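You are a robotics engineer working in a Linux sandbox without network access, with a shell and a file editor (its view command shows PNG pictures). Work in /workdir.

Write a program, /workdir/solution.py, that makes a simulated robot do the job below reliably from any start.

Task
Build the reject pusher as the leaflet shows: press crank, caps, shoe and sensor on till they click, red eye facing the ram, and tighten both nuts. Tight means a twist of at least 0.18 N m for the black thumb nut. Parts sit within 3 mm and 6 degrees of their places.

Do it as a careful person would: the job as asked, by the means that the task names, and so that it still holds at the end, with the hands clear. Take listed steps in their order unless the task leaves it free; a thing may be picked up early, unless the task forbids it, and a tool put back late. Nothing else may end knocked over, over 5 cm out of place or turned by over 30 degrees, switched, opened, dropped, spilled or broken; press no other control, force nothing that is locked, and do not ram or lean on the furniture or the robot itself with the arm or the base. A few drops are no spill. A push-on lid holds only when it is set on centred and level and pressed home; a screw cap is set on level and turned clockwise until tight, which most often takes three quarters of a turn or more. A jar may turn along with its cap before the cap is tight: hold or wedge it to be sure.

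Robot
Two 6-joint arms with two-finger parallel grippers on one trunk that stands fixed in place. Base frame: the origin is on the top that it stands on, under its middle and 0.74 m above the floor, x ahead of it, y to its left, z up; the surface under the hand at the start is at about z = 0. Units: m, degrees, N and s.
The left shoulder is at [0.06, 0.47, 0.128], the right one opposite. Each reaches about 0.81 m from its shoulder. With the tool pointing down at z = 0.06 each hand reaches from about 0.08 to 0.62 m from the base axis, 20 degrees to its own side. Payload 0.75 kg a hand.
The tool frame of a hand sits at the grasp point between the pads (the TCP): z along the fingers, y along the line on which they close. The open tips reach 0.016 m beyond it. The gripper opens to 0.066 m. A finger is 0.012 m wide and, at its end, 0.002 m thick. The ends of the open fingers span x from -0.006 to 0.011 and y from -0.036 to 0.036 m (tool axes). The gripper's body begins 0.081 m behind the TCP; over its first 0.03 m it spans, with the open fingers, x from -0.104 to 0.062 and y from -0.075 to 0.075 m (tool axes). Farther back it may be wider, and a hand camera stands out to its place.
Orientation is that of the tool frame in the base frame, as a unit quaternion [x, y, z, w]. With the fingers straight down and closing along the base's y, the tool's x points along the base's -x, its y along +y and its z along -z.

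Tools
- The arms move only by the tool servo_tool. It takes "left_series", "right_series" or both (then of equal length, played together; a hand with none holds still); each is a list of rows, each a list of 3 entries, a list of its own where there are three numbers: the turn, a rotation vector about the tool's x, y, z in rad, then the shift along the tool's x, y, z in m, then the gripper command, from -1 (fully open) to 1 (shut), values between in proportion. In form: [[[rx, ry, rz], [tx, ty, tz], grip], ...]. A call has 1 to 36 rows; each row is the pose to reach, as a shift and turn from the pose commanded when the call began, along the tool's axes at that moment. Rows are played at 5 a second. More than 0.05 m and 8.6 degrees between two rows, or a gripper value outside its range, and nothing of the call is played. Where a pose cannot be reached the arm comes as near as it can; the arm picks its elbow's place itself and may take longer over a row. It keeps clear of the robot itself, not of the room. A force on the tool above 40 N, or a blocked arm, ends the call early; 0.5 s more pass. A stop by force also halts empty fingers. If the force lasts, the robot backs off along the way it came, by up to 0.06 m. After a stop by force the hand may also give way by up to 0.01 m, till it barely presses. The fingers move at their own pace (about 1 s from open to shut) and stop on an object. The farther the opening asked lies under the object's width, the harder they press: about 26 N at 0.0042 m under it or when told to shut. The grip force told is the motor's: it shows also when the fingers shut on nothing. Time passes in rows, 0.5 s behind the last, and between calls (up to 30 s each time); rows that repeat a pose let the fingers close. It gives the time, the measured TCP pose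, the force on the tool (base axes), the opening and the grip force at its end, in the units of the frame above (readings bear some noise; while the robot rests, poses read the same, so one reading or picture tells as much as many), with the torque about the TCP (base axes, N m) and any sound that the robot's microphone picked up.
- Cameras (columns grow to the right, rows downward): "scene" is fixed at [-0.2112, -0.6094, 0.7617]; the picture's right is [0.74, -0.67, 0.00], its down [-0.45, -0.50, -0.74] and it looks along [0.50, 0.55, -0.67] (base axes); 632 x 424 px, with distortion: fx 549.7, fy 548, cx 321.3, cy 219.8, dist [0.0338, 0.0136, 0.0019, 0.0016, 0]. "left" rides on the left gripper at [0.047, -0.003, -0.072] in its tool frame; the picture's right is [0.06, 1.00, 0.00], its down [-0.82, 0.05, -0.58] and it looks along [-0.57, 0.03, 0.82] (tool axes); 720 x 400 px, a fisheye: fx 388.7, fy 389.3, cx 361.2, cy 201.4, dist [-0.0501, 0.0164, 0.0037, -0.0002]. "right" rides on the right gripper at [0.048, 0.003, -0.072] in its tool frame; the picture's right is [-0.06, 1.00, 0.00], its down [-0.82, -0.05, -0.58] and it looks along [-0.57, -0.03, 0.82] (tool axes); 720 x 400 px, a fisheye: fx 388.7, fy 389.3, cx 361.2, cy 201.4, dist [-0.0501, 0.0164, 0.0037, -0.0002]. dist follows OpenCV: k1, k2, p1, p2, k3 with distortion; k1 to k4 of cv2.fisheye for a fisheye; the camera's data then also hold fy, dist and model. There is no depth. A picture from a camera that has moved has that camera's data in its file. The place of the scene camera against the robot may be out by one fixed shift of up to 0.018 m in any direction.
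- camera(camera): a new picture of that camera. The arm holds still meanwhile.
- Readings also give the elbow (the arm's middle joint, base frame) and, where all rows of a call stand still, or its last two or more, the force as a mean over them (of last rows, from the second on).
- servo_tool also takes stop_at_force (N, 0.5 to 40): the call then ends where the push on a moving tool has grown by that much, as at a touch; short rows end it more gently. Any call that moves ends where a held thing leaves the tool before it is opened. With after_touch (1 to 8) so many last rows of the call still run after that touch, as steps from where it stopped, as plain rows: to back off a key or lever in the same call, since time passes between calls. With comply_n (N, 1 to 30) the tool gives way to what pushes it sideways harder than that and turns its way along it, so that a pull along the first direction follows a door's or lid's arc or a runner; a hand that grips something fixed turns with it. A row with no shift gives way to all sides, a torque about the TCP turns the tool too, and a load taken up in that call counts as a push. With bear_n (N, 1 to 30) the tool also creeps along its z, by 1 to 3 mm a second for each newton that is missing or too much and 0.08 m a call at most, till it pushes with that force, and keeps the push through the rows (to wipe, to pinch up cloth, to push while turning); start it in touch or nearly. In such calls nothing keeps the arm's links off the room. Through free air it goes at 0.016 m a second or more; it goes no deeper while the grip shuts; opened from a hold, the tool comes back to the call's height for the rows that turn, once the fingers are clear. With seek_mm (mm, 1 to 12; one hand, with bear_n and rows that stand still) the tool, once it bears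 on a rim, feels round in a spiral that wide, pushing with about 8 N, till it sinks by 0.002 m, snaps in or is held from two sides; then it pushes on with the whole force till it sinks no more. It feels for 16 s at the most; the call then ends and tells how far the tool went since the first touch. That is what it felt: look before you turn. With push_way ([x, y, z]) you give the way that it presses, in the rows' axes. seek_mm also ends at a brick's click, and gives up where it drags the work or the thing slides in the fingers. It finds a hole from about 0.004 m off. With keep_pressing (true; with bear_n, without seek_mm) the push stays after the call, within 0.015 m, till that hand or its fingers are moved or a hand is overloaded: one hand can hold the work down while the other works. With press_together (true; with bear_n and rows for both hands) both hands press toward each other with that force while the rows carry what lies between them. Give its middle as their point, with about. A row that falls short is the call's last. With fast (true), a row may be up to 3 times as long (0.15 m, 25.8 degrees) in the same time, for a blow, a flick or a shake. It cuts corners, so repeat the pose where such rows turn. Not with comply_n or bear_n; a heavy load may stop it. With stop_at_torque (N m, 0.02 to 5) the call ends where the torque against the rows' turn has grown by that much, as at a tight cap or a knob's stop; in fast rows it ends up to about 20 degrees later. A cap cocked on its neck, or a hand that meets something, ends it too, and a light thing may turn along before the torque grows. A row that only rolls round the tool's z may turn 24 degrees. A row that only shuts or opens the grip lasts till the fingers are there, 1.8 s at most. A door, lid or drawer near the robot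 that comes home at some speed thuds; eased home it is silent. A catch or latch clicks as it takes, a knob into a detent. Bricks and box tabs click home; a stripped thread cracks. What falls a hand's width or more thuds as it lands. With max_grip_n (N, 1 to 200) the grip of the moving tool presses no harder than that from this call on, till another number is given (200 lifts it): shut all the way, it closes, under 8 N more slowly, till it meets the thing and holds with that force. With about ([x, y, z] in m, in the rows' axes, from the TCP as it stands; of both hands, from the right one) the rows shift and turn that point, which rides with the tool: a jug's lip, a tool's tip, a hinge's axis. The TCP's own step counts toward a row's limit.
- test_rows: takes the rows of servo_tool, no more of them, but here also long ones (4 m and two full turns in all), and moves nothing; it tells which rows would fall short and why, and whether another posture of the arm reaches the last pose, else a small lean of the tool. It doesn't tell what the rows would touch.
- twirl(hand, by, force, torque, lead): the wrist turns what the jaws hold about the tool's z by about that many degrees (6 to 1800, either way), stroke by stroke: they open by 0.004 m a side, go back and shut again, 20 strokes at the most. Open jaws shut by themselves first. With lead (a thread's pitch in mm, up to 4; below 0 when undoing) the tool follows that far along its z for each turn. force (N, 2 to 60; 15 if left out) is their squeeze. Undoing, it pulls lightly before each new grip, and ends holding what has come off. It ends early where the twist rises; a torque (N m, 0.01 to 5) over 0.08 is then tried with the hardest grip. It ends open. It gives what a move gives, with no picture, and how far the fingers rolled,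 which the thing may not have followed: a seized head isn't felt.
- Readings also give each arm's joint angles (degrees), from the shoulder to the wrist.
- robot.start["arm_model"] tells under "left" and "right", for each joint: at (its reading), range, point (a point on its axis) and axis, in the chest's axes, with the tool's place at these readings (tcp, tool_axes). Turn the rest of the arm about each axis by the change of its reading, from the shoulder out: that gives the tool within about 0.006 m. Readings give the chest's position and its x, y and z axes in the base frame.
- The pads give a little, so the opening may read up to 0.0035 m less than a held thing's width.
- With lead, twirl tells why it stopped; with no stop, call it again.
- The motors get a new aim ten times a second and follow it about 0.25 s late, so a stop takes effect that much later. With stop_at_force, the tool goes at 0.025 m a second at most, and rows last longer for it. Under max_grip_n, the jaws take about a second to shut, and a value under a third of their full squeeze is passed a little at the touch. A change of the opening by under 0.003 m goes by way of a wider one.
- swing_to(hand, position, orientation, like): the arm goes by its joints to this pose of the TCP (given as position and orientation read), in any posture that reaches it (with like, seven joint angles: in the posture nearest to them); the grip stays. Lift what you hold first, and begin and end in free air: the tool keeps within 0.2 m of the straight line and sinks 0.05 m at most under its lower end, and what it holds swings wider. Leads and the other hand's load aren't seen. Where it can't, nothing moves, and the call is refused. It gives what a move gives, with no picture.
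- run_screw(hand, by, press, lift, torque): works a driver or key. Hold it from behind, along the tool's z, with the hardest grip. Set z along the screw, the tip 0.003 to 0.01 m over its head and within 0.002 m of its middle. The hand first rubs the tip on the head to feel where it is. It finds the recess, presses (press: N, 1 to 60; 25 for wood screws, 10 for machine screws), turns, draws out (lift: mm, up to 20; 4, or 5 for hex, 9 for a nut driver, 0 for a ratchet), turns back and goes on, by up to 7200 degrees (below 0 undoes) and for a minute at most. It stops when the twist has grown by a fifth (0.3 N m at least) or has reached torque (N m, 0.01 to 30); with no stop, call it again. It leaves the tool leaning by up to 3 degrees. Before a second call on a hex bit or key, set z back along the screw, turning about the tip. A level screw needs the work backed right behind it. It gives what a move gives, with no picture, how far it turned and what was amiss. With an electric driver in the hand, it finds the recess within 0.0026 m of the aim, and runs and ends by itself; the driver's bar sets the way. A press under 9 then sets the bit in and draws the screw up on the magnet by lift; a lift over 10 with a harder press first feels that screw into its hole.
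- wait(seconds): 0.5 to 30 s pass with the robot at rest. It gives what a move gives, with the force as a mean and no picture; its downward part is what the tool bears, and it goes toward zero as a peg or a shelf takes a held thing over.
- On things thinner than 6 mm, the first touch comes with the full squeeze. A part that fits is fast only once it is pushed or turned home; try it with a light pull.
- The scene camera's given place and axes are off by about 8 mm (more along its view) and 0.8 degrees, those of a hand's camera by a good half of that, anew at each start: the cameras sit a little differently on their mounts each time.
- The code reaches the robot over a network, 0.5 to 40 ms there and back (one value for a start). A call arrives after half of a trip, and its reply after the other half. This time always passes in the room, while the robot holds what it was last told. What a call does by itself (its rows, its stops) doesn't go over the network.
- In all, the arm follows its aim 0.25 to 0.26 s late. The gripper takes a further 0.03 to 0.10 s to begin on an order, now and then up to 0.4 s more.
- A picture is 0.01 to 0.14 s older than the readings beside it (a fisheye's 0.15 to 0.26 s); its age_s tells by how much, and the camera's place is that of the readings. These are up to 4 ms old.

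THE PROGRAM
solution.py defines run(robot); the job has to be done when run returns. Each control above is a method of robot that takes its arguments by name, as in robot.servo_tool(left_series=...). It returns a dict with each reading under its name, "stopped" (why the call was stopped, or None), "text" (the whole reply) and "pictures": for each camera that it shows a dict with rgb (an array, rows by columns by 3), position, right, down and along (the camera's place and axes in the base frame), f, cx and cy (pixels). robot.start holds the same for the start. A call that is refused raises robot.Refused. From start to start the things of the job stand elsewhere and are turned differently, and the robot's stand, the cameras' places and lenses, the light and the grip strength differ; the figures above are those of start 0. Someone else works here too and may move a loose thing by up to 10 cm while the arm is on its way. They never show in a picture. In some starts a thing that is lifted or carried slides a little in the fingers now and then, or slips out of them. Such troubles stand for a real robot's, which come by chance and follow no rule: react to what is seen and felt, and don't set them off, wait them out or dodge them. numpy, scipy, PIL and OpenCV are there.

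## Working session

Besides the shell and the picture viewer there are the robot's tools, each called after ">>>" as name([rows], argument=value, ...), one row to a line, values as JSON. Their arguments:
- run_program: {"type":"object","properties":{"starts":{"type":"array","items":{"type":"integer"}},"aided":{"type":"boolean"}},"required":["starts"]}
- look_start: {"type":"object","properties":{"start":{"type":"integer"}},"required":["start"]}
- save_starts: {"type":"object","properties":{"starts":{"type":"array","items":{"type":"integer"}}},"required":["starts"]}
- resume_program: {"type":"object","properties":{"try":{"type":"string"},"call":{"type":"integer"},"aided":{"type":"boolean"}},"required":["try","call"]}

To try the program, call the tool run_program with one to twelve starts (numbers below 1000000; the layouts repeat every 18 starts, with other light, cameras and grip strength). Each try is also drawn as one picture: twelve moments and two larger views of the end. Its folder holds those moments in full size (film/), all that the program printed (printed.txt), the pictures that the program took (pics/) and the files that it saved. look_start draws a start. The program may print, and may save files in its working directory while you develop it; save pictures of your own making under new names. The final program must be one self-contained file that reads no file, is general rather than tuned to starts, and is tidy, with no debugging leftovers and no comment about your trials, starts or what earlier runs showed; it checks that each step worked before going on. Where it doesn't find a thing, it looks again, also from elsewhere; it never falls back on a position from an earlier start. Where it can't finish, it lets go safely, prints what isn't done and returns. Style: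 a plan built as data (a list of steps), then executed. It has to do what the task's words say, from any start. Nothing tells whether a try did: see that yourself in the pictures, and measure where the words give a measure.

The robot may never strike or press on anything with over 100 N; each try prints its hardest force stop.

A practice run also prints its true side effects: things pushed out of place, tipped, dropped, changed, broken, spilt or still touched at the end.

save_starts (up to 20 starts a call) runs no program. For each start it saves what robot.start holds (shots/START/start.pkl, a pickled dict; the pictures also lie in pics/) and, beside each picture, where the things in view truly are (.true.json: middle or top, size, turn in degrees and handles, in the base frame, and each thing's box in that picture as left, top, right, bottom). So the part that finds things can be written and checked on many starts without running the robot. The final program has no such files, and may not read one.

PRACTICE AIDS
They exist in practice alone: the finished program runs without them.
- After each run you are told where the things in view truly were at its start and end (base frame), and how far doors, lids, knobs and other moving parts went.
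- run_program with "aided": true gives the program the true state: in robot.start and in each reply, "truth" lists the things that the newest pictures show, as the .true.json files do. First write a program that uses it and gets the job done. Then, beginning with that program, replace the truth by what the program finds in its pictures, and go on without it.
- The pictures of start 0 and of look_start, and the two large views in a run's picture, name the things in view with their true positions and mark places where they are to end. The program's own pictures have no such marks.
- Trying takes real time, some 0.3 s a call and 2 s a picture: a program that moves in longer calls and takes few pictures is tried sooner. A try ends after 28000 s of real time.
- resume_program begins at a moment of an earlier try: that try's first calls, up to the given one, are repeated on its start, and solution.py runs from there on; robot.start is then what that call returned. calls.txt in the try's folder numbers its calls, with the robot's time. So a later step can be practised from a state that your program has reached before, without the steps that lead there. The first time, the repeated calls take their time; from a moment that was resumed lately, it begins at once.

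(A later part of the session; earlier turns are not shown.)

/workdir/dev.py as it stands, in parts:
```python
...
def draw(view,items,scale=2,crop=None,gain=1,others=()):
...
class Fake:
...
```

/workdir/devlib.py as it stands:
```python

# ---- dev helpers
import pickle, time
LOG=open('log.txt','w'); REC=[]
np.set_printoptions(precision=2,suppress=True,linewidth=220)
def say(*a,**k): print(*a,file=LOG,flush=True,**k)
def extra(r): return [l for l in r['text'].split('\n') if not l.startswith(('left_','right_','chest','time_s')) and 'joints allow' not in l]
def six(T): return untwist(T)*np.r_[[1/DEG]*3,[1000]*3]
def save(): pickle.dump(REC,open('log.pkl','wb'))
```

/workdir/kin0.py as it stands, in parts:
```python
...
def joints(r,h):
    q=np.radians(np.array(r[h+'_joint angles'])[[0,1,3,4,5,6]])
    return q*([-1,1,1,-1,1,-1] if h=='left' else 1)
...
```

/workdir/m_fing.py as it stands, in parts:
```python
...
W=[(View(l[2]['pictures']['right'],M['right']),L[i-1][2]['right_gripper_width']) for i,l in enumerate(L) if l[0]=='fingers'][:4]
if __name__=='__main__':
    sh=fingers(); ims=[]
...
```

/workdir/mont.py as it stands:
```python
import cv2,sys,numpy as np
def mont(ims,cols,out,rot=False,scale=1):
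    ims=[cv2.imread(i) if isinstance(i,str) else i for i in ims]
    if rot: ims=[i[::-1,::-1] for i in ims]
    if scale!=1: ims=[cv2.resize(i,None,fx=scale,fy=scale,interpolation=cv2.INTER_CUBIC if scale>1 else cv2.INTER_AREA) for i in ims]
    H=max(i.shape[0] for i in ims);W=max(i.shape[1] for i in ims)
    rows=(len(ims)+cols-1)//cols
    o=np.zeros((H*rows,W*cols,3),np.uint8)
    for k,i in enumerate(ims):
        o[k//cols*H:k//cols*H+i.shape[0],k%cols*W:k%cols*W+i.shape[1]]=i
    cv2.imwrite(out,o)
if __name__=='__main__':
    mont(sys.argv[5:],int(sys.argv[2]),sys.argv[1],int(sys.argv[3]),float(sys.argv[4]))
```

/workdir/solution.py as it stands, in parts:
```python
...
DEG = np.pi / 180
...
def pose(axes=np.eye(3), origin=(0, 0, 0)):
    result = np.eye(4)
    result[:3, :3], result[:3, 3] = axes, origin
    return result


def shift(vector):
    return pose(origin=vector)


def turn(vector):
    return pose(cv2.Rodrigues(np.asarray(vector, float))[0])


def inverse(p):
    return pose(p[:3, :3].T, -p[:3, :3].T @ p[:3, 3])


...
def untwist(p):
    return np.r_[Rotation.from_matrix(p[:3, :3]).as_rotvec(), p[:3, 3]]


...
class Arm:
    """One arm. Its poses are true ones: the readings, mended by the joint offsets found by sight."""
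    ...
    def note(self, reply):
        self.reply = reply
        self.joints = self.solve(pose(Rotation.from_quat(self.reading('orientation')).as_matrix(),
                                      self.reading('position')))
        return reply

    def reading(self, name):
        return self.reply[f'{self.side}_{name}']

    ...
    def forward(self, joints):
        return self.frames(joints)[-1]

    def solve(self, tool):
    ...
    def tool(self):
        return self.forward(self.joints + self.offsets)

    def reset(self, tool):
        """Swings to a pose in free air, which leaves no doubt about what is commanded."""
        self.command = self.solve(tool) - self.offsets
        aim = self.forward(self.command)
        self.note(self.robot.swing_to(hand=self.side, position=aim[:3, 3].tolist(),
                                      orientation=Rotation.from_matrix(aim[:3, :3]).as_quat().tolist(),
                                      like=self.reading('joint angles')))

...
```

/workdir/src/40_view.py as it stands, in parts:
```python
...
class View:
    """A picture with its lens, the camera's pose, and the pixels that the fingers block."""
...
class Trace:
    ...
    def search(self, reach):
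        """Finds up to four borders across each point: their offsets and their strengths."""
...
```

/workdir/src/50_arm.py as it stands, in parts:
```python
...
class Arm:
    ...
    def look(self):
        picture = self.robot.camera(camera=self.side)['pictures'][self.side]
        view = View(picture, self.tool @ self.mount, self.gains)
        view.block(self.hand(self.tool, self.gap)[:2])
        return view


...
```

>>> run_program(starts=[2,11], aided=true)

```text
start 2: the program ran to its end; ended at 481 s after 241 calls; force stops 0; side effects: pusher bridge is still touched; pusher nut0 is still touched; picture: runs/010_start2/film.png
truly, at the start (base frame, m): pusher base with its motor middle [0.255, 0.02, 0.034], turned -87.0 degrees; green ram middle [0.389, 0.311, 0.018], turned -82.0 degrees; purple link middle [0.303, 0.266, 0.019], turned -90.0 degrees; white bridge middle [0.335, -0.419, 0.005], turned -104.0 degrees; pink crank disc middle [0.283, 0.493, 0.014], turned 100.0 degrees; yellow pin cap middle [0.15, -0.085, 0.007], turned -80.0 degrees; yellow pin cap middle [0.035, -0.248, 0.007], turned 33.0 degrees; black thumb nut middle [0.232, -0.409, 0.008], turned 28.0 degrees; black thumb nut middle [0.357, -0.093, 0.008], turned 80.0 degrees; pink pusher shoe middle [0.216, -0.286, 0.018], turned 27.0 degrees; blue sensor middle [0.257, 0.249, 0.024], turned 56.0 degrees; leaflet middle [0.517, 0.013, 0.133], turned -91.0 degrees; left parts board of the reject pusher middle [0.263, 0.314, 0.008], turned -90.0 degrees; right parts board of the reject pusher middle [0.263, -0.246, 0.004], turned -90.0 degrees
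truly, at the end (base frame, m): pusher base with its motor middle [0.255, 0.02, 0.034], turned -87.0 degrees; green ram middle [0.259, -0.035, 0.046], turned -87.0 degrees; purple link middle [0.303, 0.266, 0.019], turned -90.0 degrees; white bridge middle [0.258, -0.043, 0.054], turned -87.0 degrees; pink crank disc middle [0.251, 0.095, 0.05], turned -87.0 degrees; yellow pin cap middle [0.15, -0.085, 0.007], turned -80.0 degrees; yellow pin cap middle [0.035, -0.248, 0.007], turned 33.0 degrees; black thumb nut middle [0.228, -0.044, 0.071], turned 9.0 degrees; black thumb nut middle [0.357, -0.093, 0.008], turned 80.0 degrees; pink pusher shoe middle [0.216, -0.286, 0.018], turned 27.0 degrees; blue sensor middle [0.295, 0.042, 0.034], turned -87.0 degrees; right parts board of the reject pusher middle [0.263, -0.246, 0.004], turned -90.0 degrees; left parts board of the reject pusher middle [0.263, 0.314, 0.008], turned -90.0 degrees; leaflet middle [0.517, 0.013, 0.133], turned -91.0 degrees

start 11: the program ran to its end; ended at 178 s after 111 calls; force stops 0; side effects: pusher crank is still touched; picture: runs/010_start11/film.png
truly, at the start (base frame, m): pusher base with its motor middle [0.268, 0.022, 0.034], turned -84.0 degrees; green ram middle [0.09, 0.216, 0.018], turned -117.0 degrees; purple link middle [0.303, 0.266, 0.019], turned -90.0 degrees; white bridge middle [0.228, -0.321, 0.013], turned 151.0 degrees; pink crank disc middle [0.453, 0.326, 0.014], turned -122.0 degrees; yellow pin cap middle [0.289, -0.419, 0.007], turned 46.0 degrees; yellow pin cap middle [0.139, -0.217, 0.007], turned -173.0 degrees; black thumb nut middle [0.253, -0.227, 0.016], turned -176.0 degrees; black thumb nut middle [0.116, -0.159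, 0.008], turned 165.0 degrees; pink pusher shoe middle [0.053, -0.184, 0.01], turned -13.0 degrees; blue sensor middle [0.211, 0.431, 0.016], turned 84.0 degrees; leaflet middle [0.548, 0.035, 0.133], turned -98.0 degrees; right parts board of the reject pusher middle [0.263, -0.246, 0.004], turned -90.0 degrees; left parts board of the reject pusher middle [0.263, 0.314, 0.008], turned -90.0 degrees
truly, at the end (base frame, m): pusher base with its motor middle [0.268, 0.022, 0.034], turned -84.0 degrees; green ram middle [0.09, 0.216, 0.018], turned -117.0 degrees; purple link middle [0.303, 0.266, 0.019], turned -90.0 degrees; white bridge middle [0.228, -0.321, 0.013], turned 151.0 degrees; pink crank disc middle [0.259, 0.096, 0.05], turned -81.0 degrees; yellow pin cap middle [0.289, -0.419, 0.007], turned 46.0 degrees; yellow pin cap middle [0.139, -0.217, 0.007], turned -173.0 degrees; black thumb nut middle [0.253, -0.227, 0.016], turned -176.0 degrees; black thumb nut middle [0.116, -0.159, 0.008], turned 165.0 degrees; pink pusher shoe middle [0.053, -0.184, 0.01], turned -13.0 degrees; blue sensor middle [0.306, 0.046, 0.034], turned -84.0 degrees; left parts board of the reject pusher middle [0.263, 0.314, 0.008], turned -90.0 degrees; leaflet middle [0.548, 0.035, 0.133], turned -98.0 degrees; right parts board of the reject pusher middle [0.263, -0.246, 0.004], turned -90.0 degrees
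```

```bash
cd /workdir && grep -v '^cal' runs/010_start2/log.txt | tail -n +13 | cut -c1-600;  grep -v '^cal' runs/010_start11/log.txt | tail -n +13 | grep -v 'far\|near\|closed' | cut -c1-300
```

```text
 aligned [ 0.12 -0.05  0.21  0.04  0.78 10.77] 3.5
 down [-0.21 -0.21  0.29 -0.1  -0.25  5.77] [1.0, -3.1, 6.2] []
 further [-0.21 -0.37  0.29 -0.02 -0.26  2.83] [2.6, -4.0, 8.2] []
 push 4 [-0.21 -0.38  0.13  0.26 -0.56  2.02] [-0.6, -1.6, 8.4] ['heard: snap']
 relaxed [-0.21 -0.38  0.13  0.26 -0.47  2.12]
 seen at [ -0.42  -1.58   2.11 -18.16  40.9   19.09] 0.6396277765344736 0.6118149702944172
CRANK far [ 0.29 -0.94 -0.82  5.85  5.43  2.22] 0.6470411678623256
CRANK near [-0.47  0.11  0.58 -0.4   0.17 -0.03] 0.6667319780640237
closed 0.0587 33.1 [] moved [ 0.06 -0.1  -0.   -0.09 -0.18  0.32]
in hand [ 0.26  0.2  -0.51 -0.01  0.13  0.49] vs before [0.06 0.38 0.1  0.18 0.65 0.05] 0.6932279535791698 0.0587
 hand [ 0.07  0.03  0.01 -0.05  0.05  0.09] 0.71 base [ 0.16  0.43 -0.16  1.4   0.22  1.52] 0.58 380
 hand [ 0.02  0.01  0.01 -0.01 -0.01  0.02] 0.72 base [-0.12 -0.14  0.03  0.55 -0.56 -0.16] 0.58 362
 hand [ 0.   -0.    0.02 -0.    0.    0.  ] 0.72 base [-0.1  -0.01 -0.01 -0.21  0.08  0.01] 0.58 357
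 aligned [ 0.19 -0.17  0.03 -0.12  0.81 13.43] 1.200000000000017
 down [ 0.03 -0.13 -0.06 -0.15  0.35  8.22] [1.0, -3.2, 6.2] []
 further [ 0.04 -0.13 -0.05 -0.29 -0.15  3.3 ] [1.9, -2.9, 5.2] []
 push 4 [ 0.04 -0.13 -0.05  0.09 -0.16  1.39] [3.5, -6.8, 11.2] ['heard: snap']
 relaxed [ 0.04 -0.13 -0.05 -0.   -0.06  1.49]
 seen at [  0.82   0.1    0.18 -75.72   0.34  38.76] 0.7174450429499653 0.5834345419855099
RAM far [ 1.21  0.75 -0.39 -3.21 -1.67 -0.65] 0.7105040290856581
RAM near [-0.17  0.34  0.06  1.09 -0.26  0.49] 0.669321696595303
closed 0.0231 33.0 [] moved [ 0.08  0.09 -0.    0.1  -0.1   1.19]
in hand [-0.83 -0.38  0.25  0.46 -0.06 -1.42] vs before [ 0.94 -0.41 -0.19 -0.42  0.14  2.15] 0.6315565665728189 0.0231
 hand [ 0.    0.07 -0.03 -0.12 -0.08 -0.23] 0.63 base [ 0.06 -0.03  0.02 -1.13  1.11 -0.94] 0.76 108
 hand [ 0.02 -0.04  0.03  0.    0.05  0.21] 0.53 base [-0.19 -0.05 -0.01 -0.1  -0.29  0.05] 0.71 106
 hand [-0.01 -0.07  0.04 -0.1  -0.01 -0.02] 0.53 base [-0.04  0.08 -0.07  0.32  0.16  0.26] 0.7 104
 aligned [-0.03  0.02 -0.   -0.08  0.32 22.34] 12.5
 down [ 0.3   0.02 -0.15  0.09  0.4  18.79] [0.5, -4.5, 5.0] []
 push [-0.11  0.75 -0.15 -1.51 -0.14 10.82] []
 further [-0.1   0.75 -0.14 -0.96 -0.25  0.98] [2.2, -6.9, 7.8] []
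 relaxed [-0.1   0.75 -0.14 -0.95 -0.15  1.38]
 seen at [ 2.27  0.92  0.04 57.91  1.28 28.48] 0.6799022780813951 0.7207040009351082
BRIDGE far [ 0.27 -0.1   0.27  0.46  3.2  -1.  ] 0.8434823136847182
BRIDGE near [ 0.08 -0.19  0.03 -0.58  0.01 -0.78] 0.7304123035329861
closed 0.0287 33.4 [] moved [-0.1   0.13 -0.11  0.32  0.73  0.12]
in hand [-0.76 -0.14 -0.26 -0.21 -0.1  -1.01] vs before [0.15 0.54 0.19 0.1  0.14 0.52] 0.3851393930250559 0.0287
 hand [-0.14 -0.03 -0.11  0.26  0.31 -0.05] 0.73 base [ 0.18  0.12  0.25 -0.08 -0.22  0.  ] 0.72 273
 hand [-0.07 -0.05 -0.05 -0.01 -0.12  0.1 ] 0.72 base [ 0.05 -0.14  0.   -0.26 -0.5  -0.15] 0.69 227
 hand [-0.04 -0.05 -0.01 -0.01 -0.   -0.01] 0.71 base [-0.2   0.19  0.01 -0.19  0.22  0.52] 0.67 242
 aligned [ 0.1   0.   -0.12 -0.41  0.16 19.77] 13.599999999999966
 down [ 0.08  0.   -0.05  0.56  0.74 13.28] [-0.3, 1.0, 4.7] []
 further [ 0.16  0.02  0.1   0.26  0.61 -1.  ] [-0.2, 1.1, 7.6] []
 relaxed [ 0.04  0.02  0.09  0.57  0.37 -0.71]
 seen at [ 0.84  0.15  0.11 63.17  0.5  49.29] 0.857710724591116 0.6834201412709263
NUT far [ 0.14  0.09  1.46  1.73 -4.18 -1.11] 0.7964700890674467
NUT near [-0.22 -0.07 -0.54  0.37  0.21  0.51] 0.7483875343086486
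closed 0.0238 33.4 [] moved [0.06 0.39 0.15 0.05 0.21 0.43]
in hand [-0.07 -0.   -0.12 -0.76 -0.24  0.56] vs before [0.27 0.09 0.26 0.75 0.49 0.37] 0.776355890837787 0.0238
 hand [ 0.03 -0.02  0.01  0.05  0.05  0.  ] 0.79 base [ 0.25 -0.09  0.03  0.    0.12 -0.2 ] 0.65 402
 hand [ 0.01 -0.01  0.01  0.    0.01 -0.06] 0.82 base [ 0.26 -0.11 -0.01 -0.08 -0.04 -0.17] 0.62 374
 hand [ 0.02 -0.02  0.01  0.    0.01  0.  ] 0.83 base [ 0.02  0.01 -0.01 -0.02 -0.03  0.04] 0.62 373
 aligned [ 0.06  0.03 -0.25 -0.25  0.49  9.57] 11.5
 down [ 0.06  0.14 -0.2  -0.1   0.39  5.58] [0.9, 4.0, 13.0] []
 twirl [ -0.93  -1.07 -93.19  -0.02   0.16   8.79] 0.0251 361.1 ['fingers rolled: 63.0', 'strokes: 4', 'stopped: the arm has no room for the strokes'] [ 66.65  23.25  83.91   4.45  74.15 175.43]
[{'name': 'black thumb nut', 'centre': [0.228, -0.043, 0.072], 'size': [0.026, 0.026, 0.015], 'yaw': -144.0, 'tilt': 0, 'foot_top_z': [0.064, 0.079]}, {'name': 'black thumb nut', 'centre': [0.357, -0.093, 0.008], 'size': [0.026, 0.026, 0.015], 'yaw': 80.0, 'tilt': 0, 'foot_top_z': [0.0, 0.015]}]
 twirl [ -1.99  -1.8  -51.27   2.29  -1.88  -4.23] 0.0653 441.1 ['fingers rolled: 1.0', 'strokes: 2'] [ 66.42  24.35  84.78   5.34  73.37 132.98]
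[{'name': 'black thumb nut', 'centre': [0.228, -0.043, 0.072], 'size': [0.026, 0.026, 0.015], 'yaw': -145.0, 'tilt': 0, 'foot_top_z': [0.064, 0.079]}, {'name': 'black thumb nut', 'centre': [0.357, -0.093, 0.008], 'size': [0.026, 0.026, 0.015], 'yaw': 80.0, 'tilt': 0, 'foot_top_z': [0.0, 0.015]}]
 twirl [-2.92 -0.3   1.15 -0.83 -2.07 -5.87] 0.0248 474.4 ['fingers rolled: 200.0', 'strokes: 2', 'stopped: the grip shut on nothing'] [66.39 24.76 84.44  5.92 73.19 80.33]
[{'name': 'black thumb nut', 'centre': [0.228, -0.044, 0.071], 'size': [0.026, 0.026, 0.015], 'yaw': 10.0, 'tilt': 0, 'foot_top_z': [0.064, 0.079]}, {'name': 'black thumb nut', 'centre': [0.357, -0.093, 0.008], 'size': [0.026, 0.026, 0.015], 'yaw': 80.0, 'tilt': 0, 'foot_top_z': [0.0, 0.015]}]
 twirl [-2.92 -0.3   1.15 -0.83 -2.07 -5.87] 0.0248 476.5 ['fingers rolled: 0.0', 'strokes: 0', 'stopped: the jaws are shut, and hold nothing'] [66.39 24.76 84.44  5.92 73.19 80.33]
[{'name': 'black thumb nut', 'centre': [0.228, -0.044, 0.071], 'size': [0.026, 0.026, 0.015], 'yaw': 10.0, 'tilt': 0, 'foot_top_z': [0.064, 0.079]}, {'name': 'black thumb nut', 'centre': [0.357, -0.093, 0.008], 'size': [0.026, 0.026, 0.015], 'yaw': 80.0, 'tilt': 0, 'foot_top_z': [0.0, 0.015]}]
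 twirl [-2.81 -0.32  1.27 -0.85 -2.12 -5.85] 0.0248 478.6 ['fingers rolled: 0.0', 'strokes: 0', 'stopped: the jaws are shut, and hold nothing'] [66.45 24.74 84.48  5.8  73.15 80.31]
[{'name': 'black thumb nut', 'centre': [0.228, -0.044, 0.071], 'size': [0.026, 0.026, 0.015], 'yaw': 10.0, 'tilt': 0, 'foot_top_z': [0.064, 0.079]}, {'name': 'black thumb nut', 'centre': [0.357, -0.093, 0.008], 'size': [0.026, 0.026, 0.015], 'yaw': 80.0, 'tilt': 0, 'foot_top_z': [0.0, 0.015]}]
 twirl [-2.69 -0.33  1.16 -0.87 -2.18 -5.82] 0.0248 480.6 ['fingers rolled: 0.0', 'strokes: 0', 'stopped: the jaws are shut, and hold nothing'] [66.5  24.7  84.53  5.69 73.09 80.51]
[{'name': 'black thumb nut', 'centre': [0.228, -0.044, 0.071], 'size': [0.026, 0.026, 0.015], 'yaw': 9.0, 'tilt': 0, 'foot_top_z': [0.064, 0.079]}, {'name': 'black thumb nut', 'centre': [0.357, -0.093, 0.008], 'size': [0.026, 0.026, 0.015], 'yaw': 80.0, 'tilt': 0, 'foot_top_z': [0.0, 0.015]}]
 aligned [-0.12 -0.03 -0.04  0.12  1.18 10.96] 6.799999999999997
 down [-0.21  0.05 -0.07 -0.05  0.42  6.84] [1.6, -4.0, 6.4] []
 further [-0.22  0.04 -0.11 -0.53  0.05  2.84] [1.1, -2.9, 9.9] ['heard: snap']
 relaxed [-0.22  0.04 -0.11 -0.53  0.05  2.94]
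 seen at [  0.7    2.96   0.26 -22.3   41.4   23.19] 0.8344984496999654 0.607899873208317
in hand [ 0.05  0.41  1.36  0.19  0.01 -1.37] vs before [-0.45  0.1  -1.43 -0.12  0.28  1.16] 0.71054030354277 0.0589
 hand [-0.1  -0.12  0.08 -0.   -0.06  0.1 ] 0.71 base [ 0.15  0.95 -0.    0.2   0.2   2.68] 0.68 253
 hand [-0.03 -0.07  0.05  0.03 -0.   -0.01] 0.74 base [ 0.03 -0.08 -0.07  0.34 -0.15  0.23] 0.66 200
 hand [-0.02 -0.03  0.04 -0.   -0.    0.  ] 0.75 base [-0.03  0.01  0.01 -0.07  0.11 -0.04] 0.69 199
 aligned [-0.04  0.01  0.1  -0.63  1.63 13.32] 13.5
 down [ 0.13 -0.19  0.2  -0.19  1.78 10.63] [2.3, -1.0, 13.7] []
 push [ 0.09 -0.29  0.07  0.03  1.84 10.72] []
olution.py", line 728, in run
    try: go(robot)
         ~~^^^^^^^
  File "solution.py", line 753, in go
    H,a.base,rel=place(a,name,sh,H,a.base,S,depth,mounted,holes,off,name=='NUT')
                 ~~~~~^^^^^^^^^^^^^^^^^^^^^^^^^^^^^^^^^^^^^^^^^^^^^^^^^^^^^^^^^^
  File "solution.py", line 725, in place
    a.play([a.command]*3,bear_n=10,seek_mm=3); say(' seek',rel(),extra(a.reply),(a.command-a.joints)/DEG)
    ~~~~~~^^^^^^^^^^^^^^^^^^^^^^^^^^^^^^^^^^^
  File "solution.py", line 592, in play
    raise Setback(f'the {self.side} arm was held up')
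<run_path>.Setback: the left arm was held up
```

```bash
cd /workdir && cat > rec.py <<'E'
from dev import *
PIC=pickle.load(open('/workdir/shots/0/start.pkl','rb'))['pictures']['left']
def load(run): return pickle.load(open(glob.glob(f'/workdir/runs/{run}/log.pkl')[0],'rb'))
def view_of(r):
    v=View({**PIC,'rgb':r['rgb']},r['place'],r.get('gains',1.0)); v.blocked=np.unpackbits(r['blocked']).reshape(400,720)>0; return v
def shape_of(n): return globals()[n]
def show(R,idx,cols=3,scale=1,crop=(120,0,600,300),fits=True):
    ims=[]
    for i in idx:
        r=R[i]; im=draw(view_of(r),[(shape_of(n),at) for n,at,s in r['fits']] if fits else [],scale,crop,1.15)[::-1,::-1].copy()
        cv2.putText(im,f"{i} {r['tag']} "+' '.join(f'{s:.2f}' for n,at,s in r['fits']),(2,12),0,.45,(0,0,255),1); ims.append(im)
    mont(ims,cols,'/workdir/v/a.png')
if __name__=='__main__':
    R=load(sys.argv[1])
    if len(sys.argv)==2: print([(i,r['tag']) for i,r in enumerate(R)])
    else: show(R,eval(sys.argv[2]),*[eval(a) for a in sys.argv[3:]])
E
python rec.py 010_start2 "[i for i,r in enumerate(R) if 'done' in r['tag'] or ('hover' in r['tag'] and 'hover' not in R[i+1]['tag']) or r['tag']=='nut on']+[len(R)-6]"; tail -3 runs/010_start11/calls.txt; grep -n twirl runs/010_start2/calls.txt | head -1
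```

```text
109 169.5 s servo_tool
110 169.5 s camera
111 178.2 s servo_tool
224:224 361.1 s twirl
```

View /workdir/v/a.png

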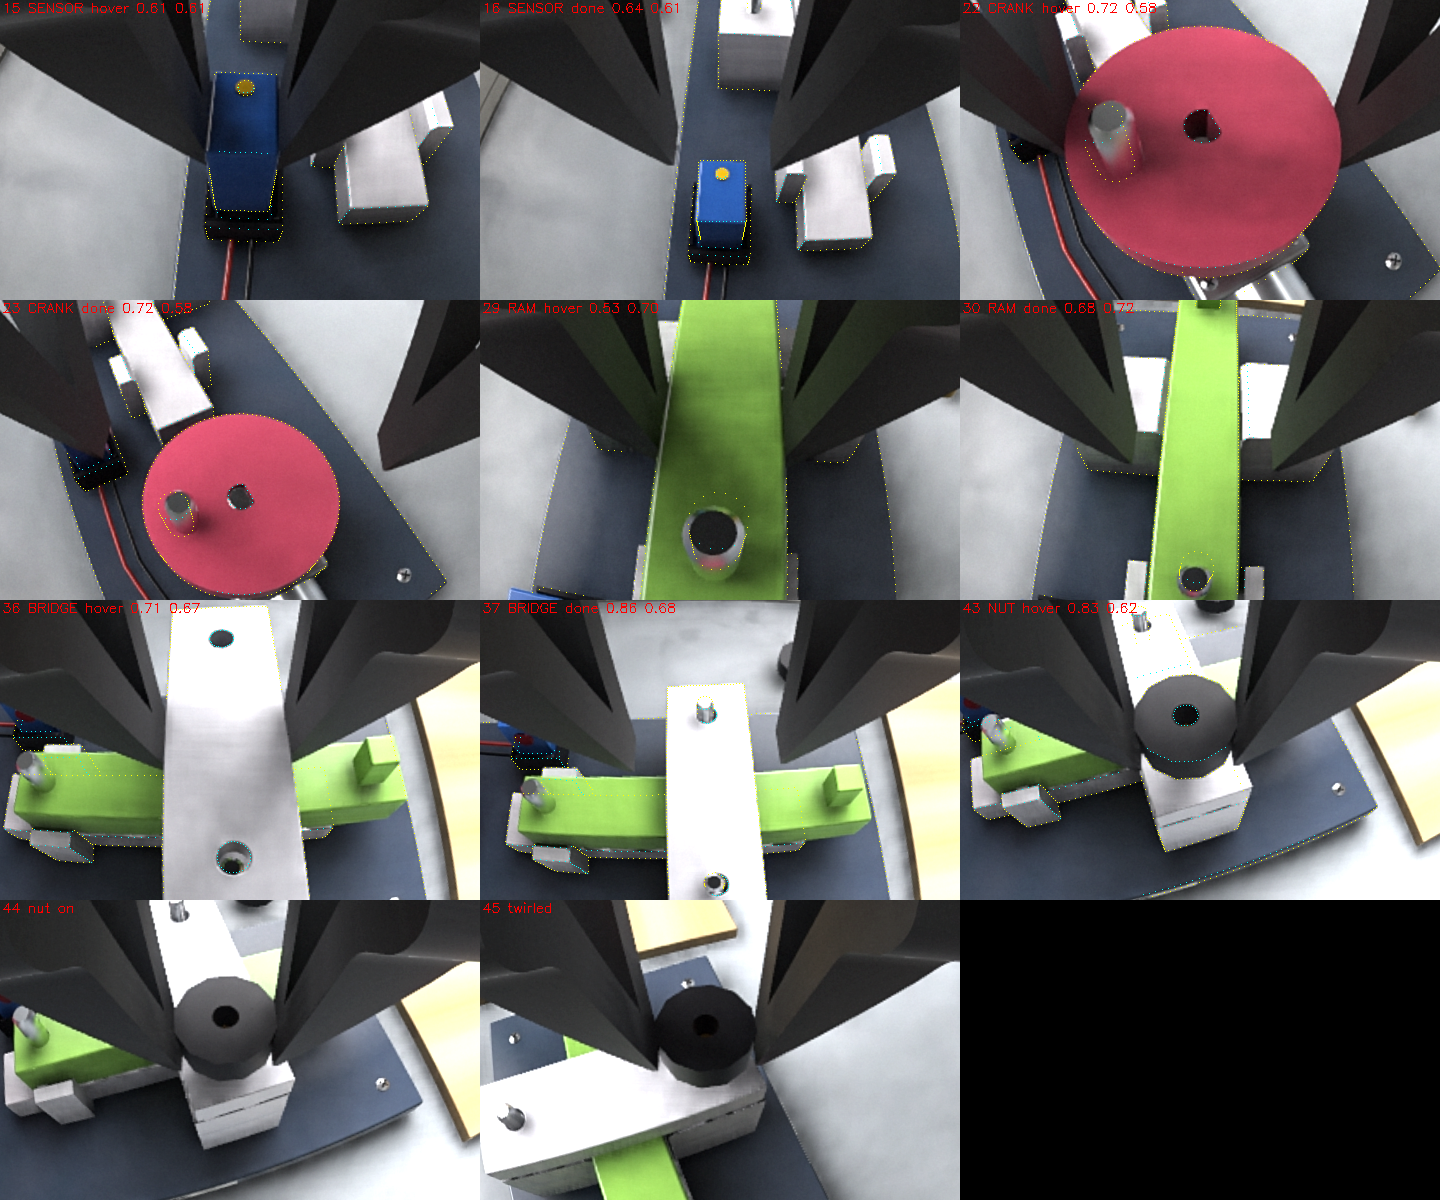

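```bash
cd /workdir && cat > exp3.py <<'E'
def run(robot):
    a=Arm(robot,'right')
    def nut(): 
        t=min((t for t in robot.camera(camera='right')['truth'] if 'nut' in t['name']),key=lambda t:t['centre'][0]); return t['centre'],t['yaw'],t['tilt'],t['foot_top_z']
    def rows(R,**k): a.note(robot.servo_tool(right_series=R,**k))
    def tell(tag): say(tag,'j',a.joints/DEG,'p',a.tool[:3,3]*1000,'F',a.reading('wrist_force'),'T',a.reading('torque'),a.gap,a.reading('gripper_force'),a.reply['time_s'],extra(a.reply),nut() if tag[0]=='f' else '')
    def roll(by,g,step=23,dz=0,**k):
        n=int(abs(by)/step)+1; rows([[[0,0,by*DEG*i/n],[0,0,dz*i/n],g] for i in list(range(1,n+1))+[n]],**k)
    tell('first')
    rows([[[0,0,0],[0,0,-.003],1]]*2,max_grip_n=10); tell('relax')
    for k in range(9):
        goal=160; roll(goal-a.joints[5]/DEG,1,stop_at_torque=.1); tell('fwd')
        if a.reply['stopped']: break
        rows([[[0,0,0],[0,0,0],-.1]]); roll(-320,-.1); rows([[[0,0,0],[0,0,0],1]]); tell('shut')
    for k in range(2):
        rows([[[0,0,0],[0,0,0],-.1]]); roll(-60,-.1); rows([[[0,0,0],[0,0,0],1]],max_grip_n=200); tell('shut')
        for i in range(14 if k==0 else 12):
            roll(1.5 if k==0 else 6,1); tell('fine')
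E
cat src/*.py devlib.py exp3.py > solution.py; sed -n 221,224p runs/010_start2/calls.txt
```

```text
221 324.1 s servo_tool
222 326.2 s servo_tool
223 326.2 s camera
224 361.1 s twirl
```

>>> resume_program(try="010_start2", call=222, aided=true)

```text
start 2: the program ran to its end; ended at 444 s after 97 calls; force stops 0; side effects: pusher nut0 is still touched; picture: runs/011_start2/film.png
truly, at the start (base frame, m): pusher base with its motor middle [0.255, 0.02, 0.034], turned -87.0 degrees; green ram middle [0.389, 0.311, 0.018], turned -82.0 degrees; purple link middle [0.303, 0.266, 0.019], turned -90.0 degrees; white bridge middle [0.335, -0.419, 0.005], turned -104.0 degrees; pink crank disc middle [0.283, 0.493, 0.014], turned 100.0 degrees; yellow pin cap middle [0.15, -0.085, 0.007], turned -80.0 degrees; yellow pin cap middle [0.035, -0.248, 0.007], turned 33.0 degrees; black thumb nut middle [0.232, -0.409, 0.008], turned 28.0 degrees; black thumb nut middle [0.357, -0.093, 0.008], turned 80.0 degrees; pink pusher shoe middle [0.216, -0.286, 0.018], turned 27.0 degrees; blue sensor middle [0.257, 0.249, 0.024], turned 56.0 degrees; leaflet middle [0.517, 0.013, 0.133], turned -91.0 degrees; left parts board of the reject pusher middle [0.263, 0.314, 0.008], turned -90.0 degrees; right parts board of the reject pusher middle [0.263, -0.246, 0.004], turned -90.0 degrees
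truly, at the end (base frame, m): pusher base with its motor middle [0.255, 0.02, 0.034], turned -87.0 degrees; green ram middle [0.258, -0.035, 0.046], turned -87.0 degrees; purple link middle [0.303, 0.266, 0.019], turned -90.0 degrees; white bridge middle [0.258, -0.042, 0.053], turned -87.0 degrees; pink crank disc middle [0.251, 0.095, 0.05], turned -87.0 degrees; yellow pin cap middle [0.15, -0.085, 0.007], turned -80.0 degrees; yellow pin cap middle [0.035, -0.248, 0.007], turned 33.0 degrees; black thumb nut middle [0.227, -0.043, 0.066], turned -139.0 degrees; black thumb nut middle [0.357, -0.093, 0.008], turned 80.0 degrees; pink pusher shoe middle [0.216, -0.286, 0.018], turned 27.0 degrees; blue sensor middle [0.295, 0.042, 0.034], turned -87.0 degrees; right parts board of the reject pusher middle [0.263, -0.246, 0.004], turned -90.0 degrees; left parts board of the reject pusher middle [0.263, 0.314, 0.008], turned -90.0 degrees; leaflet middle [0.517, 0.013, 0.133], turned -91.0 degrees
```

```bash
cd /workdir && cat runs/011*/log.txt | cut -c1-330
```

```text
first j [67.29 22.96 85.04  3.29 72.7  83.44] p [225.5 -46.2  88.9] F [0.8, 5.4, 13.0] T [-0.31, 0.05, 0.01] 0.0234 32.6 326.2 [] ([0.228, -0.043, 0.072], -84.0, 0, [0.064, 0.079])
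relax j [67.27 22.95 85.06  3.29 72.69 83.43] p [225.6 -46.3  88.9] F [-1.6, -1.7, 3.3] T [0.19, -0.14, 0.01] 0.0238 11.3 327.2 [] 
fwd j [ 67.15  23.04  84.99   3.41  72.56 159.6 ] p [226.4 -45.8  88.5] F [-0.5, -0.4, 2.2] T [-0.08, 0.12, 0.09] 0.0238 10.8 329.1 [] ([0.228, -0.043, 0.072], -159.0, 0, [0.064, 0.079])
shut j [  67.17   23.21   85.07    3.37   72.93 -160.01] p [225.7 -47.5  86.8] F [1.6, 1.6, 5.8] T [-0.25, 0.17, 0.03] 0.0244 7.9 335.1 [] 
fwd j [ 66.99  23.39  84.96   3.51  73.33 159.58] p [226.2 -48.7  86. ] F [-1.6, -6.1, 2.3] T [0.14, -0.02, 0.0] 0.0238 9.2 341.8 [] ([0.227, -0.043, 0.071], -112.0, 0, [0.063, 0.078])
shut j [  67.23   23.44   84.89    3.19   73.19 -159.89] p [225.7 -47.7  85.8] F [-3.2, -7.2, 0.7] T [0.24, -0.04, -0.03] 0.0241 7.1 347.8 [] 
fwd j [ 67.05  23.45  85.02   3.46  73.11 159.48] p [226.1 -48.2  85.2] F [-0.4, -5.1, 2.0] T [0.14, -0.01, 0.01] 0.0238 8.7 352.9 [] ([0.227, -0.043, 0.07], -67.0, 0, [0.063, 0.078])
shut j [  67.18   23.49   85.04    3.28   72.92 -159.98] p [225.9 -47.6  84.7] F [0.2, -0.6, 3.3] T [0.13, 0.03, -0.03] 0.0238 9.6 358.9 [] 
fwd j [ 67.18  23.6   84.94   3.31  72.97 159.82] p [225.9 -47.3  84.4] F [-0.4, -1.5, 0.6] T [0.05, 0.0, 0.01] 0.0238 7.9 365.2 [] ([0.227, -0.043, 0.069], -22.0, 0, [0.062, 0.077])
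shut j [  67.16   23.63   84.89    3.36   73.19 -160.17] p [225.7 -47.8  84.4] F [1.3, 2.5, 6.0] T [-0.31, 0.15, 0.02] 0.0241 9.4 371.2 [] 
fwd j [ 67.14  23.63  84.98   3.31  72.9  159.61] p [226.2 -47.4  83.9] F [-1.7, -4.5, 0.7] T [0.29, -0.21, 0.08] 0.0238 8.3 377.5 [] ([0.227, -0.043, 0.068], 23.0, 0, [0.061, 0.076])
shut j [  67.18   23.67   84.99    3.28   72.96 -159.88] p [225.9 -47.6  83.6] F [-2.2, -3.8, -0.7] T [0.31, -0.01, 0.0] 0.0241 9.6 383.7 [] 
fwd j [ 67.16  23.71  85.01   3.31  72.79 159.63] p [226.1 -47.2  83.1] F [-1.0, -0.4, -0.1] T [0.07, 0.02, 0.03] 0.0238 8.7 389.6 [] ([0.227, -0.044, 0.067], 68.0, 0, [0.06, 0.075])
shut j [  67.17   23.74   84.95    3.28   72.93 -160.  ] p [226.1 -47.4  83.2] F [-1.0, -3.6, 0.3] T [0.34, -0.05, -0.01] 0.0241 9.2 395.6 [] 
fwd j [ 67.12  23.78  84.92   3.47  72.87 159.54] p [226. -47.  83.] F [1.3, 1.0, 1.9] T [-0.01, 0.04, 0.06] 0.0238 8.7 401.9 [] ([0.227, -0.044, 0.067], 113.0, 0, [0.059, 0.074])
shut j [  67.12   23.68   85.08    3.29   72.7  -160.1 ] p [226.5 -47.4  83. ] F [2.6, 3.2, 0.5] T [0.06, 0.1, -0.01] 0.0241 9.7 408.2 [] 
fwd j [67.3  23.78 84.99  3.53 73.24 61.06] p [223.8 -47.9  82.8] F [-1.3, -0.6, 0.4] T [-0.13, 0.01, 0.01] 0.0241 6.9 412.6 ['stopped in row 11 (right hand): the torque grew by the amount asked; the commanded pose is now the measured one'] ([0.227, -0.044, 0.066], -100.0, 0, [0.058, 0.073])
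shut j [67.15 23.72 85.07  3.37 72.93  0.13] p [225.7 -47.9  82.8] F [0.4, 0.5, 0.3] T [-0.14, -0.06, -0.04] 0.0244 33.2 415.8 [] 
fine j [67.15 23.76 85.01  3.36 73.08  1.45] p [225.6 -48.1  82.8] F [-3.2, -10.3, -0.2] T [0.37, -0.14, 0.0] 0.0241 33.2 416.7 [] ([0.227, -0.044, 0.066], -100.0, 0, [0.058, 0.073])
fine j [67.2  23.77 84.98  3.28 73.13  2.44] p [225.5 -48.1  82.8] F [2.8, 3.8, 1.8] T [-0.25, 0.26, 0.19] 0.0241 33.1 417.7 [] ([0.227, -0.044, 0.066], -100.0, 0, [0.058, 0.073])
fine j [67.21 23.72 85.09  3.23 72.94  3.95] p [225.6 -48.   82.7] F [3.0, 4.0, 4.8] T [-0.24, 0.16, 0.17] 0.0238 33.5 418.6 [] ([0.227, -0.044, 0.066], -100.0, 0, [0.058, 0.073])
fine j [67.18 23.74 85.05  3.33 73.01  5.43] p [225.5 -48.   82.7] F [-1.6, -7.6, 0.6] T [0.27, -0.09, 0.09] 0.0238 33.4 419.6 [] ([0.227, -0.044, 0.066], -100.0, 0, [0.058, 0.073])
fine j [67.21 23.75 85.01  3.26 73.06  6.98] p [225.5 -48.   82.8] F [-3.1, -9.8, 0.4] T [0.35, -0.03, 0.11] 0.0238 32.3 420.5 [] ([0.227, -0.044, 0.066], -100.0, 0, [0.058, 0.073])
fine j [67.27 23.78 84.99  3.12 72.99  8.77] p [225.6 -47.7  82.7] F [3.3, 4.7, 4.0] T [-0.29, 0.13, 0.08] 0.0234 32.9 421.4 [] ([0.227, -0.043, 0.066], -100.0, 0, [0.058, 0.073])
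fine j [67.22 23.69 85.13  3.23 72.83 10.02] p [225.6 -47.8  82.7] F [0.1, -0.4, 0.1] T [-0.04, 0.05, 0.15] 0.0231 32.8 422.4 [] ([0.227, -0.043, 0.066], -100.0, 0, [0.058, 0.073])
fine j [67.26 23.69 85.13  3.17 72.87 11.46] p [225.5 -47.9  82.7] F [-3.5, -9.4, 0.7] T [0.36, -0.14, 0.15] 0.0231 33.1 423.3 [] ([0.227, -0.044, 0.066], -101.0, 0, [0.058, 0.073])
fine j [67.25 23.8  84.95  3.16 73.06 12.54] p [225.6 -47.8  82.7] F [-3.8, -7.6, -0.3] T [0.34, -0.07, 0.19] 0.0231 32.5 424.3 [] ([0.227, -0.044, 0.066], -101.0, 0, [0.058, 0.073])
fine j [67.27 23.8  84.93  3.1  73.11 14.22] p [225.6 -47.9  82.8] F [-3.1, -9.1, -0.6] T [0.42, -0.02, 0.22] 0.0231 32.5 425.2 [] ([0.227, -0.044, 0.066], -102.0, 0, [0.058, 0.073])
fine j [67.26 23.69 85.12  3.14 72.84 15.58] p [225.6 -47.8  82.7] F [2.0, 4.3, 2.1] T [-0.28, 0.31, 0.27] 0.0231 33.2 426.1 [] ([0.227, -0.044, 0.066], -103.0, 0, [0.058, 0.073])
fine j [67.26 23.77 84.98  3.14 73.02 17.01] p [225.6 -47.8  82.8] F [-2.6, -8.4, -0.2] T [0.39, -0.01, 0.28] 0.0231 33.5 427.1 [] ([0.227, -0.044, 0.066], -104.0, 0, [0.058, 0.073])
fine j [67.22 23.8  84.93  3.25 73.09 18.27] p [225.6 -47.8  82.8] F [2.8, 3.9, 1.8] T [-0.3, 0.32, 0.31] 0.0231 32.6 428.0 [] ([0.227, -0.043, 0.066], -105.0, 0, [0.058, 0.073])
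fine j [67.28 23.77 84.97  3.1  73.04 19.66] p [225.6 -47.8  82.8] F [-2.2, -7.7, -0.7] T [0.36, 0.01, 0.28] 0.0231 32.7 429.0 [] ([0.227, -0.043, 0.066], -106.0, 0, [0.058, 0.073])
shut j [ 67.24  23.72  85.06   3.17  72.82 -38.62] p [225.8 -47.5  82.8] F [0.8, -0.3, 0.1] T [0.01, -0.01, -0.05] 0.0244 32.8 432.1 [] 
fine j [ 67.24  23.77  85.     3.08  72.98 -33.45] p [226.  -47.9  82.7] F [1.4, 1.8, 0.9] T [0.04, -0.05, 0.12] 0.0238 32.9 433.1 [] ([0.227, -0.044, 0.066], -106.0, 0, [0.058, 0.073])
fine j [ 67.2   23.78  84.98   3.13  73.09 -27.73] p [226.  -48.2  82.7] F [0.5, -4.0, -0.2] T [0.11, 0.0, 0.2] 0.0231 33.5 434.0 [] ([0.227, -0.044, 0.066], -106.0, 0, [0.058, 0.073])
fine j [ 67.2   23.75  85.03   3.1   72.98 -22.53] p [226.1 -48.1  82.7] F [1.2, 2.0, 1.5] T [-0.24, -0.07, 0.41] 0.0231 33.1 435.0 [] ([0.227, -0.044, 0.066], -109.0, 0, [0.058, 0.073])
fine j [ 67.25  23.79  84.96   3.03  73.05 -16.62] p [226.  -48.   82.7] F [0.3, -4.9, -0.2] T [0.27, 0.09, 0.38] 0.0231 33.5 435.9 [] ([0.227, -0.044, 0.066], -113.0, 0, [0.058, 0.073])
fine j [ 67.22  23.76  85.02   3.07  73.04 -10.72] p [226.  -48.2  82.7] F [0.9, -3.8, -0.5] T [0.35, 0.04, 0.48] 0.0231 32.8 436.9 [] ([0.227, -0.044, 0.066], -117.0, 0, [0.058, 0.073])
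fine j [67.25 23.78 84.98  3.02 73.12 -5.03] p [225.9 -48.3  82.7] F [1.2, -1.5, 1.7] T [0.27, -0.01, 0.57] 0.0231 32.7 437.8 [] ([0.227, -0.044, 0.066], -122.0, 0, [0.058, 0.073])
fine j [67.31 23.77 85.02  2.96 73.31  1.16] p [225.3 -49.   82.6] F [1.2, -1.8, 2.4] T [0.13, 0.1, 0.6] 0.0234 33.0 438.8 [] ([0.227, -0.044, 0.066], -125.0, 0, [0.058, 0.073])
fine j [67.31 23.77 85.02  3.02 73.49  6.85] p [224.9 -49.5  82.6] F [2.7, 2.3, 6.7] T [0.14, 0.14, 0.59] 0.0238 32.8 439.7 [] ([0.227, -0.043, 0.066], -126.0, 0, [0.058, 0.073])
fine j [67.32 23.79 84.94  3.1  73.87 13.36] p [224.2 -50.2  82.9] F [1.3, -0.1, 6.1] T [0.31, -0.09, 0.45] 0.0241 33.2 440.6 [] ([0.227, -0.043, 0.066], -126.0, 0, [0.058, 0.073])
fine j [67.42 23.76 85.04  3.14 73.74 18.53] p [223.3 -49.9  82.7] F [0.4, 0.3, 4.8] T [-0.36, 0.24, 0.68] 0.0238 33.0 441.6 [] ([0.227, -0.043, 0.066], -129.0, 0, [0.058, 0.073])
fine j [67.42 23.77 85.03  3.27 73.75 24.35] p [222.9 -49.7  82.7] F [-0.2, -3.4, 4.5] T [-0.2, 0.28, 0.83] 0.0238 33.1 442.6 [] ([0.227, -0.043, 0.066], -134.0, 0, [0.058, 0.073])
fine j [67.48 23.73 85.07  3.24 73.76 30.  ] p [222.5 -49.8  82.8] F [-0.4, -3.4, 3.7] T [-0.2, 0.18, 0.89] 0.0238 33.0 443.5 [] ([0.227, -0.043, 0.066], -139.0, 0, [0.058, 0.073])
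```

```bash
cd /workdir
cat > exp4.py <<'E'
DOWN=pose(np.diag([-1.,1,-1]))
def run(robot):
    L,a=Arm(robot,'left'),Arm(robot,'right')
    L.reset(shift([.3,.45,.3])@DOWN); a.reset(shift([.22,-.22,.14])@DOWN)
    def test(T):
        q0,q=a.command,a.solve(shift(Z*(max(.14,T[2,3])-T[2,3]))@T); back=inverse(a.forward(q0))
        rows=[untwist(back@P).tolist() for P in [a.forward(q0+(q-q0)*s) for s in (.33,.67,1)]+[T]]
        r=robot.test_rows(right_series=[[r[:3],r[3:],-1] for r in rows]); REC.append((T,r['text'])); return r['text']
    for r in (.15,.18,.21,.24,.27):
        for z,p in ((.02,0),(.12,0),(.02,30),(.02,-30)):
            for yaw in (0,45,90,135,165):
                T=shift(a.shoulder*[1,1,0])@turn(Z*60*DEG)@shift([r,0,z])@turn(Y*p*DEG)@turn(Z*yaw*DEG)@DOWN; test(T)
    for az in (-30,-80):
      for r in (.09,.11,.13,.15,.17,.19):
        for yaw in (0,45,90,135,180):
            T=turn(Z*az*DEG)@shift([r,0,.02])@turn(Z*yaw*DEG)@DOWN; test(T)
    save()
E
cat src/*.py devlib.py exp4.py > solution.py
```

```text
(no output)
```

>>> run_program(starts=[2], aided=true)

```text
start 2: the program ran to its end; ended at 5 s after 162 calls; force stops 0; side effects: none; picture: runs/012_start2/film.png
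truly, at the start (base frame, m): pusher base with its motor middle [0.255, 0.02, 0.034], turned -87.0 degrees; green ram middle [0.389, 0.311, 0.018], turned -82.0 degrees; purple link middle [0.303, 0.266, 0.019], turned -90.0 degrees; white bridge middle [0.335, -0.419, 0.005], turned -104.0 degrees; pink crank disc middle [0.283, 0.493, 0.014], turned 100.0 degrees; yellow pin cap middle [0.15, -0.085, 0.007], turned -80.0 degrees; yellow pin cap middle [0.035, -0.248, 0.007], turned 33.0 degrees; black thumb nut middle [0.232, -0.409, 0.008], turned 28.0 degrees; black thumb nut middle [0.357, -0.093, 0.008], turned 80.0 degrees; pink pusher shoe middle [0.216, -0.286, 0.018], turned 27.0 degrees; blue sensor middle [0.257, 0.249, 0.024], turned 56.0 degrees; leaflet middle [0.517, 0.013, 0.133], turned -91.0 degrees; left parts board of the reject pusher middle [0.263, 0.314, 0.008], turned -90.0 degrees; right parts board of the reject pusher middle [0.263, -0.246, 0.004], turned -90.0 degrees
truly, at the end (base frame, m): pusher base with its motor middle [0.255, 0.02, 0.034], turned -87.0 degrees; green ram middle [0.389, 0.311, 0.018], turned -82.0 degrees; purple link middle [0.303, 0.266, 0.019], turned -90.0 degrees; white bridge middle [0.335, -0.419, 0.005], turned -104.0 degrees; pink crank disc middle [0.283, 0.493, 0.014], turned 100.0 degrees; yellow pin cap middle [0.15, -0.085, 0.007], turned -80.0 degrees; yellow pin cap middle [0.035, -0.248, 0.007], turned 33.0 degrees; black thumb nut middle [0.232, -0.409, 0.008], turned 28.0 degrees; black thumb nut middle [0.357, -0.093, 0.008], turned 80.0 degrees; pink pusher shoe middle [0.216, -0.286, 0.018], turned 27.0 degrees; blue sensor middle [0.257, 0.249, 0.024], turned 56.0 degrees; right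 parts board of the reject pusher middle [0.263, -0.246, 0.004], turned -90.0 degrees; left parts board of the reject pusher middle [0.263, 0.314, 0.008], turned -90.0 degrees; leaflet middle [0.517, 0.013, 0.133], turned -91.0 degrees
```

```bash
cd /workdir && cat > t.py <<'E'
from rec import *
R=load('012*'); seen={}
import re
a=Arm(Fake(pickle.load(open('shots/0/start.pkl','rb'))),'right')
for k in range(0,len(R),5):
    T=R[k][0]; o=[]
    for T,t in R[k:k+5]:
        key=re.sub(r'[-\d\.]+','',t)[:60]; seen.setdefault(key,t); m=re.search(r'rows? (\d)',t); o.append(f"{list(seen).index(key)}:{m.group(1) if m else '-'}")
    print(round(norm((T[:3,3]-(a.shoulder if k<100 else 0))[:2]),2),T[2,3],(a.solve(T)/DEG).round()[:5],*o)
for t in seen.values(): print(t[:300])
E
python t.py
```

```text
0.15 0.02 [ 60. -24. 158.   0.  46.] 0:- 1:4 1:4 2:3 2:3
0.15 0.12 [ 60. -38. 144.   0.  74.] 0:- 0:- 0:- 2:3 2:3
0.15 0.02 [ 60.   1. 141.   0.  69.] 0:- 0:- 1:4 2:3 2:3
0.15 0.02 [ 60. -52. 176.   0.  26.] 1:4 1:4 1:4 2:3 2:3
0.18 0.02 [ 60. -17. 152.   0.  45.] 0:- 0:- 0:- 2:3 2:3
0.18 0.12 [ 60. -31. 140.   0.  71.] 0:- 0:- 0:- 2:3 2:3
0.18 0.02 [ 60.   5. 135.   0.  70.] 0:- 0:- 0:- 2:3 2:3
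0.18 0.02 [ 60. -37. 172.   0.  16.] 1:4 1:4 1:4 2:3 2:3
0.21 0.02 [ 60. -11. 147.   0.  44.] 0:- 0:- 0:- 2:3 2:3
0.21 0.12 [ 60. -25. 135.   0.  69.] 0:- 0:- 0:- 2:3 2:3
0.21 0.02 [ 60.   9. 128.  -0.  72.] 0:- 0:- 0:- 2:3 2:3
0.21 0.02 [ 60. -27. 167.   0.  10.] 0:- 0:- 1:4 2:3 2:3
0.24 0.02 [ 60.  -6. 141.   0.  45.] 0:- 0:- 0:- 2:3 2:3
0.24 0.12 [ 60. -18. 130.   0.  68.] 0:- 0:- 0:- 2:3 2:3
0.24 0.02 [ 60.  14. 122.  -0.  75.] 0:- 0:- 0:- 2:3 2:3
0.24 0.02 [ 60. -19. 162.   0.   8.] 0:- 0:- 0:- 2:3 2:3
0.27 0.02 [ 60.  -1. 135.   0.  46.] 0:- 0:- 0:- 2:3 2:3
0.27 0.12 [ 60. -13. 125.   0.  68.] 0:- 0:- 0:- 2:3 2:3
0.27 0.02 [ 60.  18. 115.  -0.  78.] 0:- 0:- 0:- 2:3 2:3
0.27 0.02 [ 60. -13. 156.   0.   7.] 0:- 0:- 0:- 2:3 2:3
0.09 0.02 [88. 23. 99.  0. 58.] 0:- 1:4 1:4 1:4 1:4
0.11 0.02 [ 85.  22. 102.   0.  57.] 0:- 0:- 0:- 0:- 1:4
0.13 0.02 [ 83.  20. 104.   0.  56.] 0:- 0:- 0:- 0:- 0:-
0.15 0.02 [ 80.  19. 106.   0.  55.] 0:- 0:- 0:- 0:- 0:-
0.17 0.02 [ 77.  18. 107.   0.  54.] 0:- 0:- 0:- 0:- 0:-
0.19 0.02 [ 74.  17. 109.   0.  54.] 0:- 0:- 0:- 0:- 0:-
0.09 0.02 [ 97.  17. 110.   0.  53.] 0:- 1:4 1:4 1:4 1:4
0.11 0.02 [ 96.  14. 115.   0.  52.] 0:- 0:- 0:- 0:- 1:4
0.13 0.02 [ 96.  11. 119.   0.  50.] 0:- 0:- 0:- 0:- 1:4
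0.15 0.02 [ 96.   8. 124.   0.  49.] 0:- 0:- 0:- 0:- 0:-
0.17 0.02 [ 96.   5. 128.   0.  47.] 0:- 0:- 0:- 0:- 0:-
0.19 0.02 [ 95.   1. 132.   0.  46.] 0:- 0:- 0:- 0:- 0:-
every row is in reach
right hand would fall short: row 4 (row 4: the arm would meet the robot's body; short by 0.033 m and 0.0 degrees; no clear posture reaches the last pose from here; it does with the tool turned by [-14.0, -4.0, 0.0] degrees about the base axes)
right hand would fall short: row 3, 4 (row 3: joint 6 at its end (1 is at the shoulder); short by 0.008 m and 48.0 degrees; no clear posture reaches the last pose from here; it does with the tool turned by [-29.0, -8.0, 0.0] degrees about the base axes)
```

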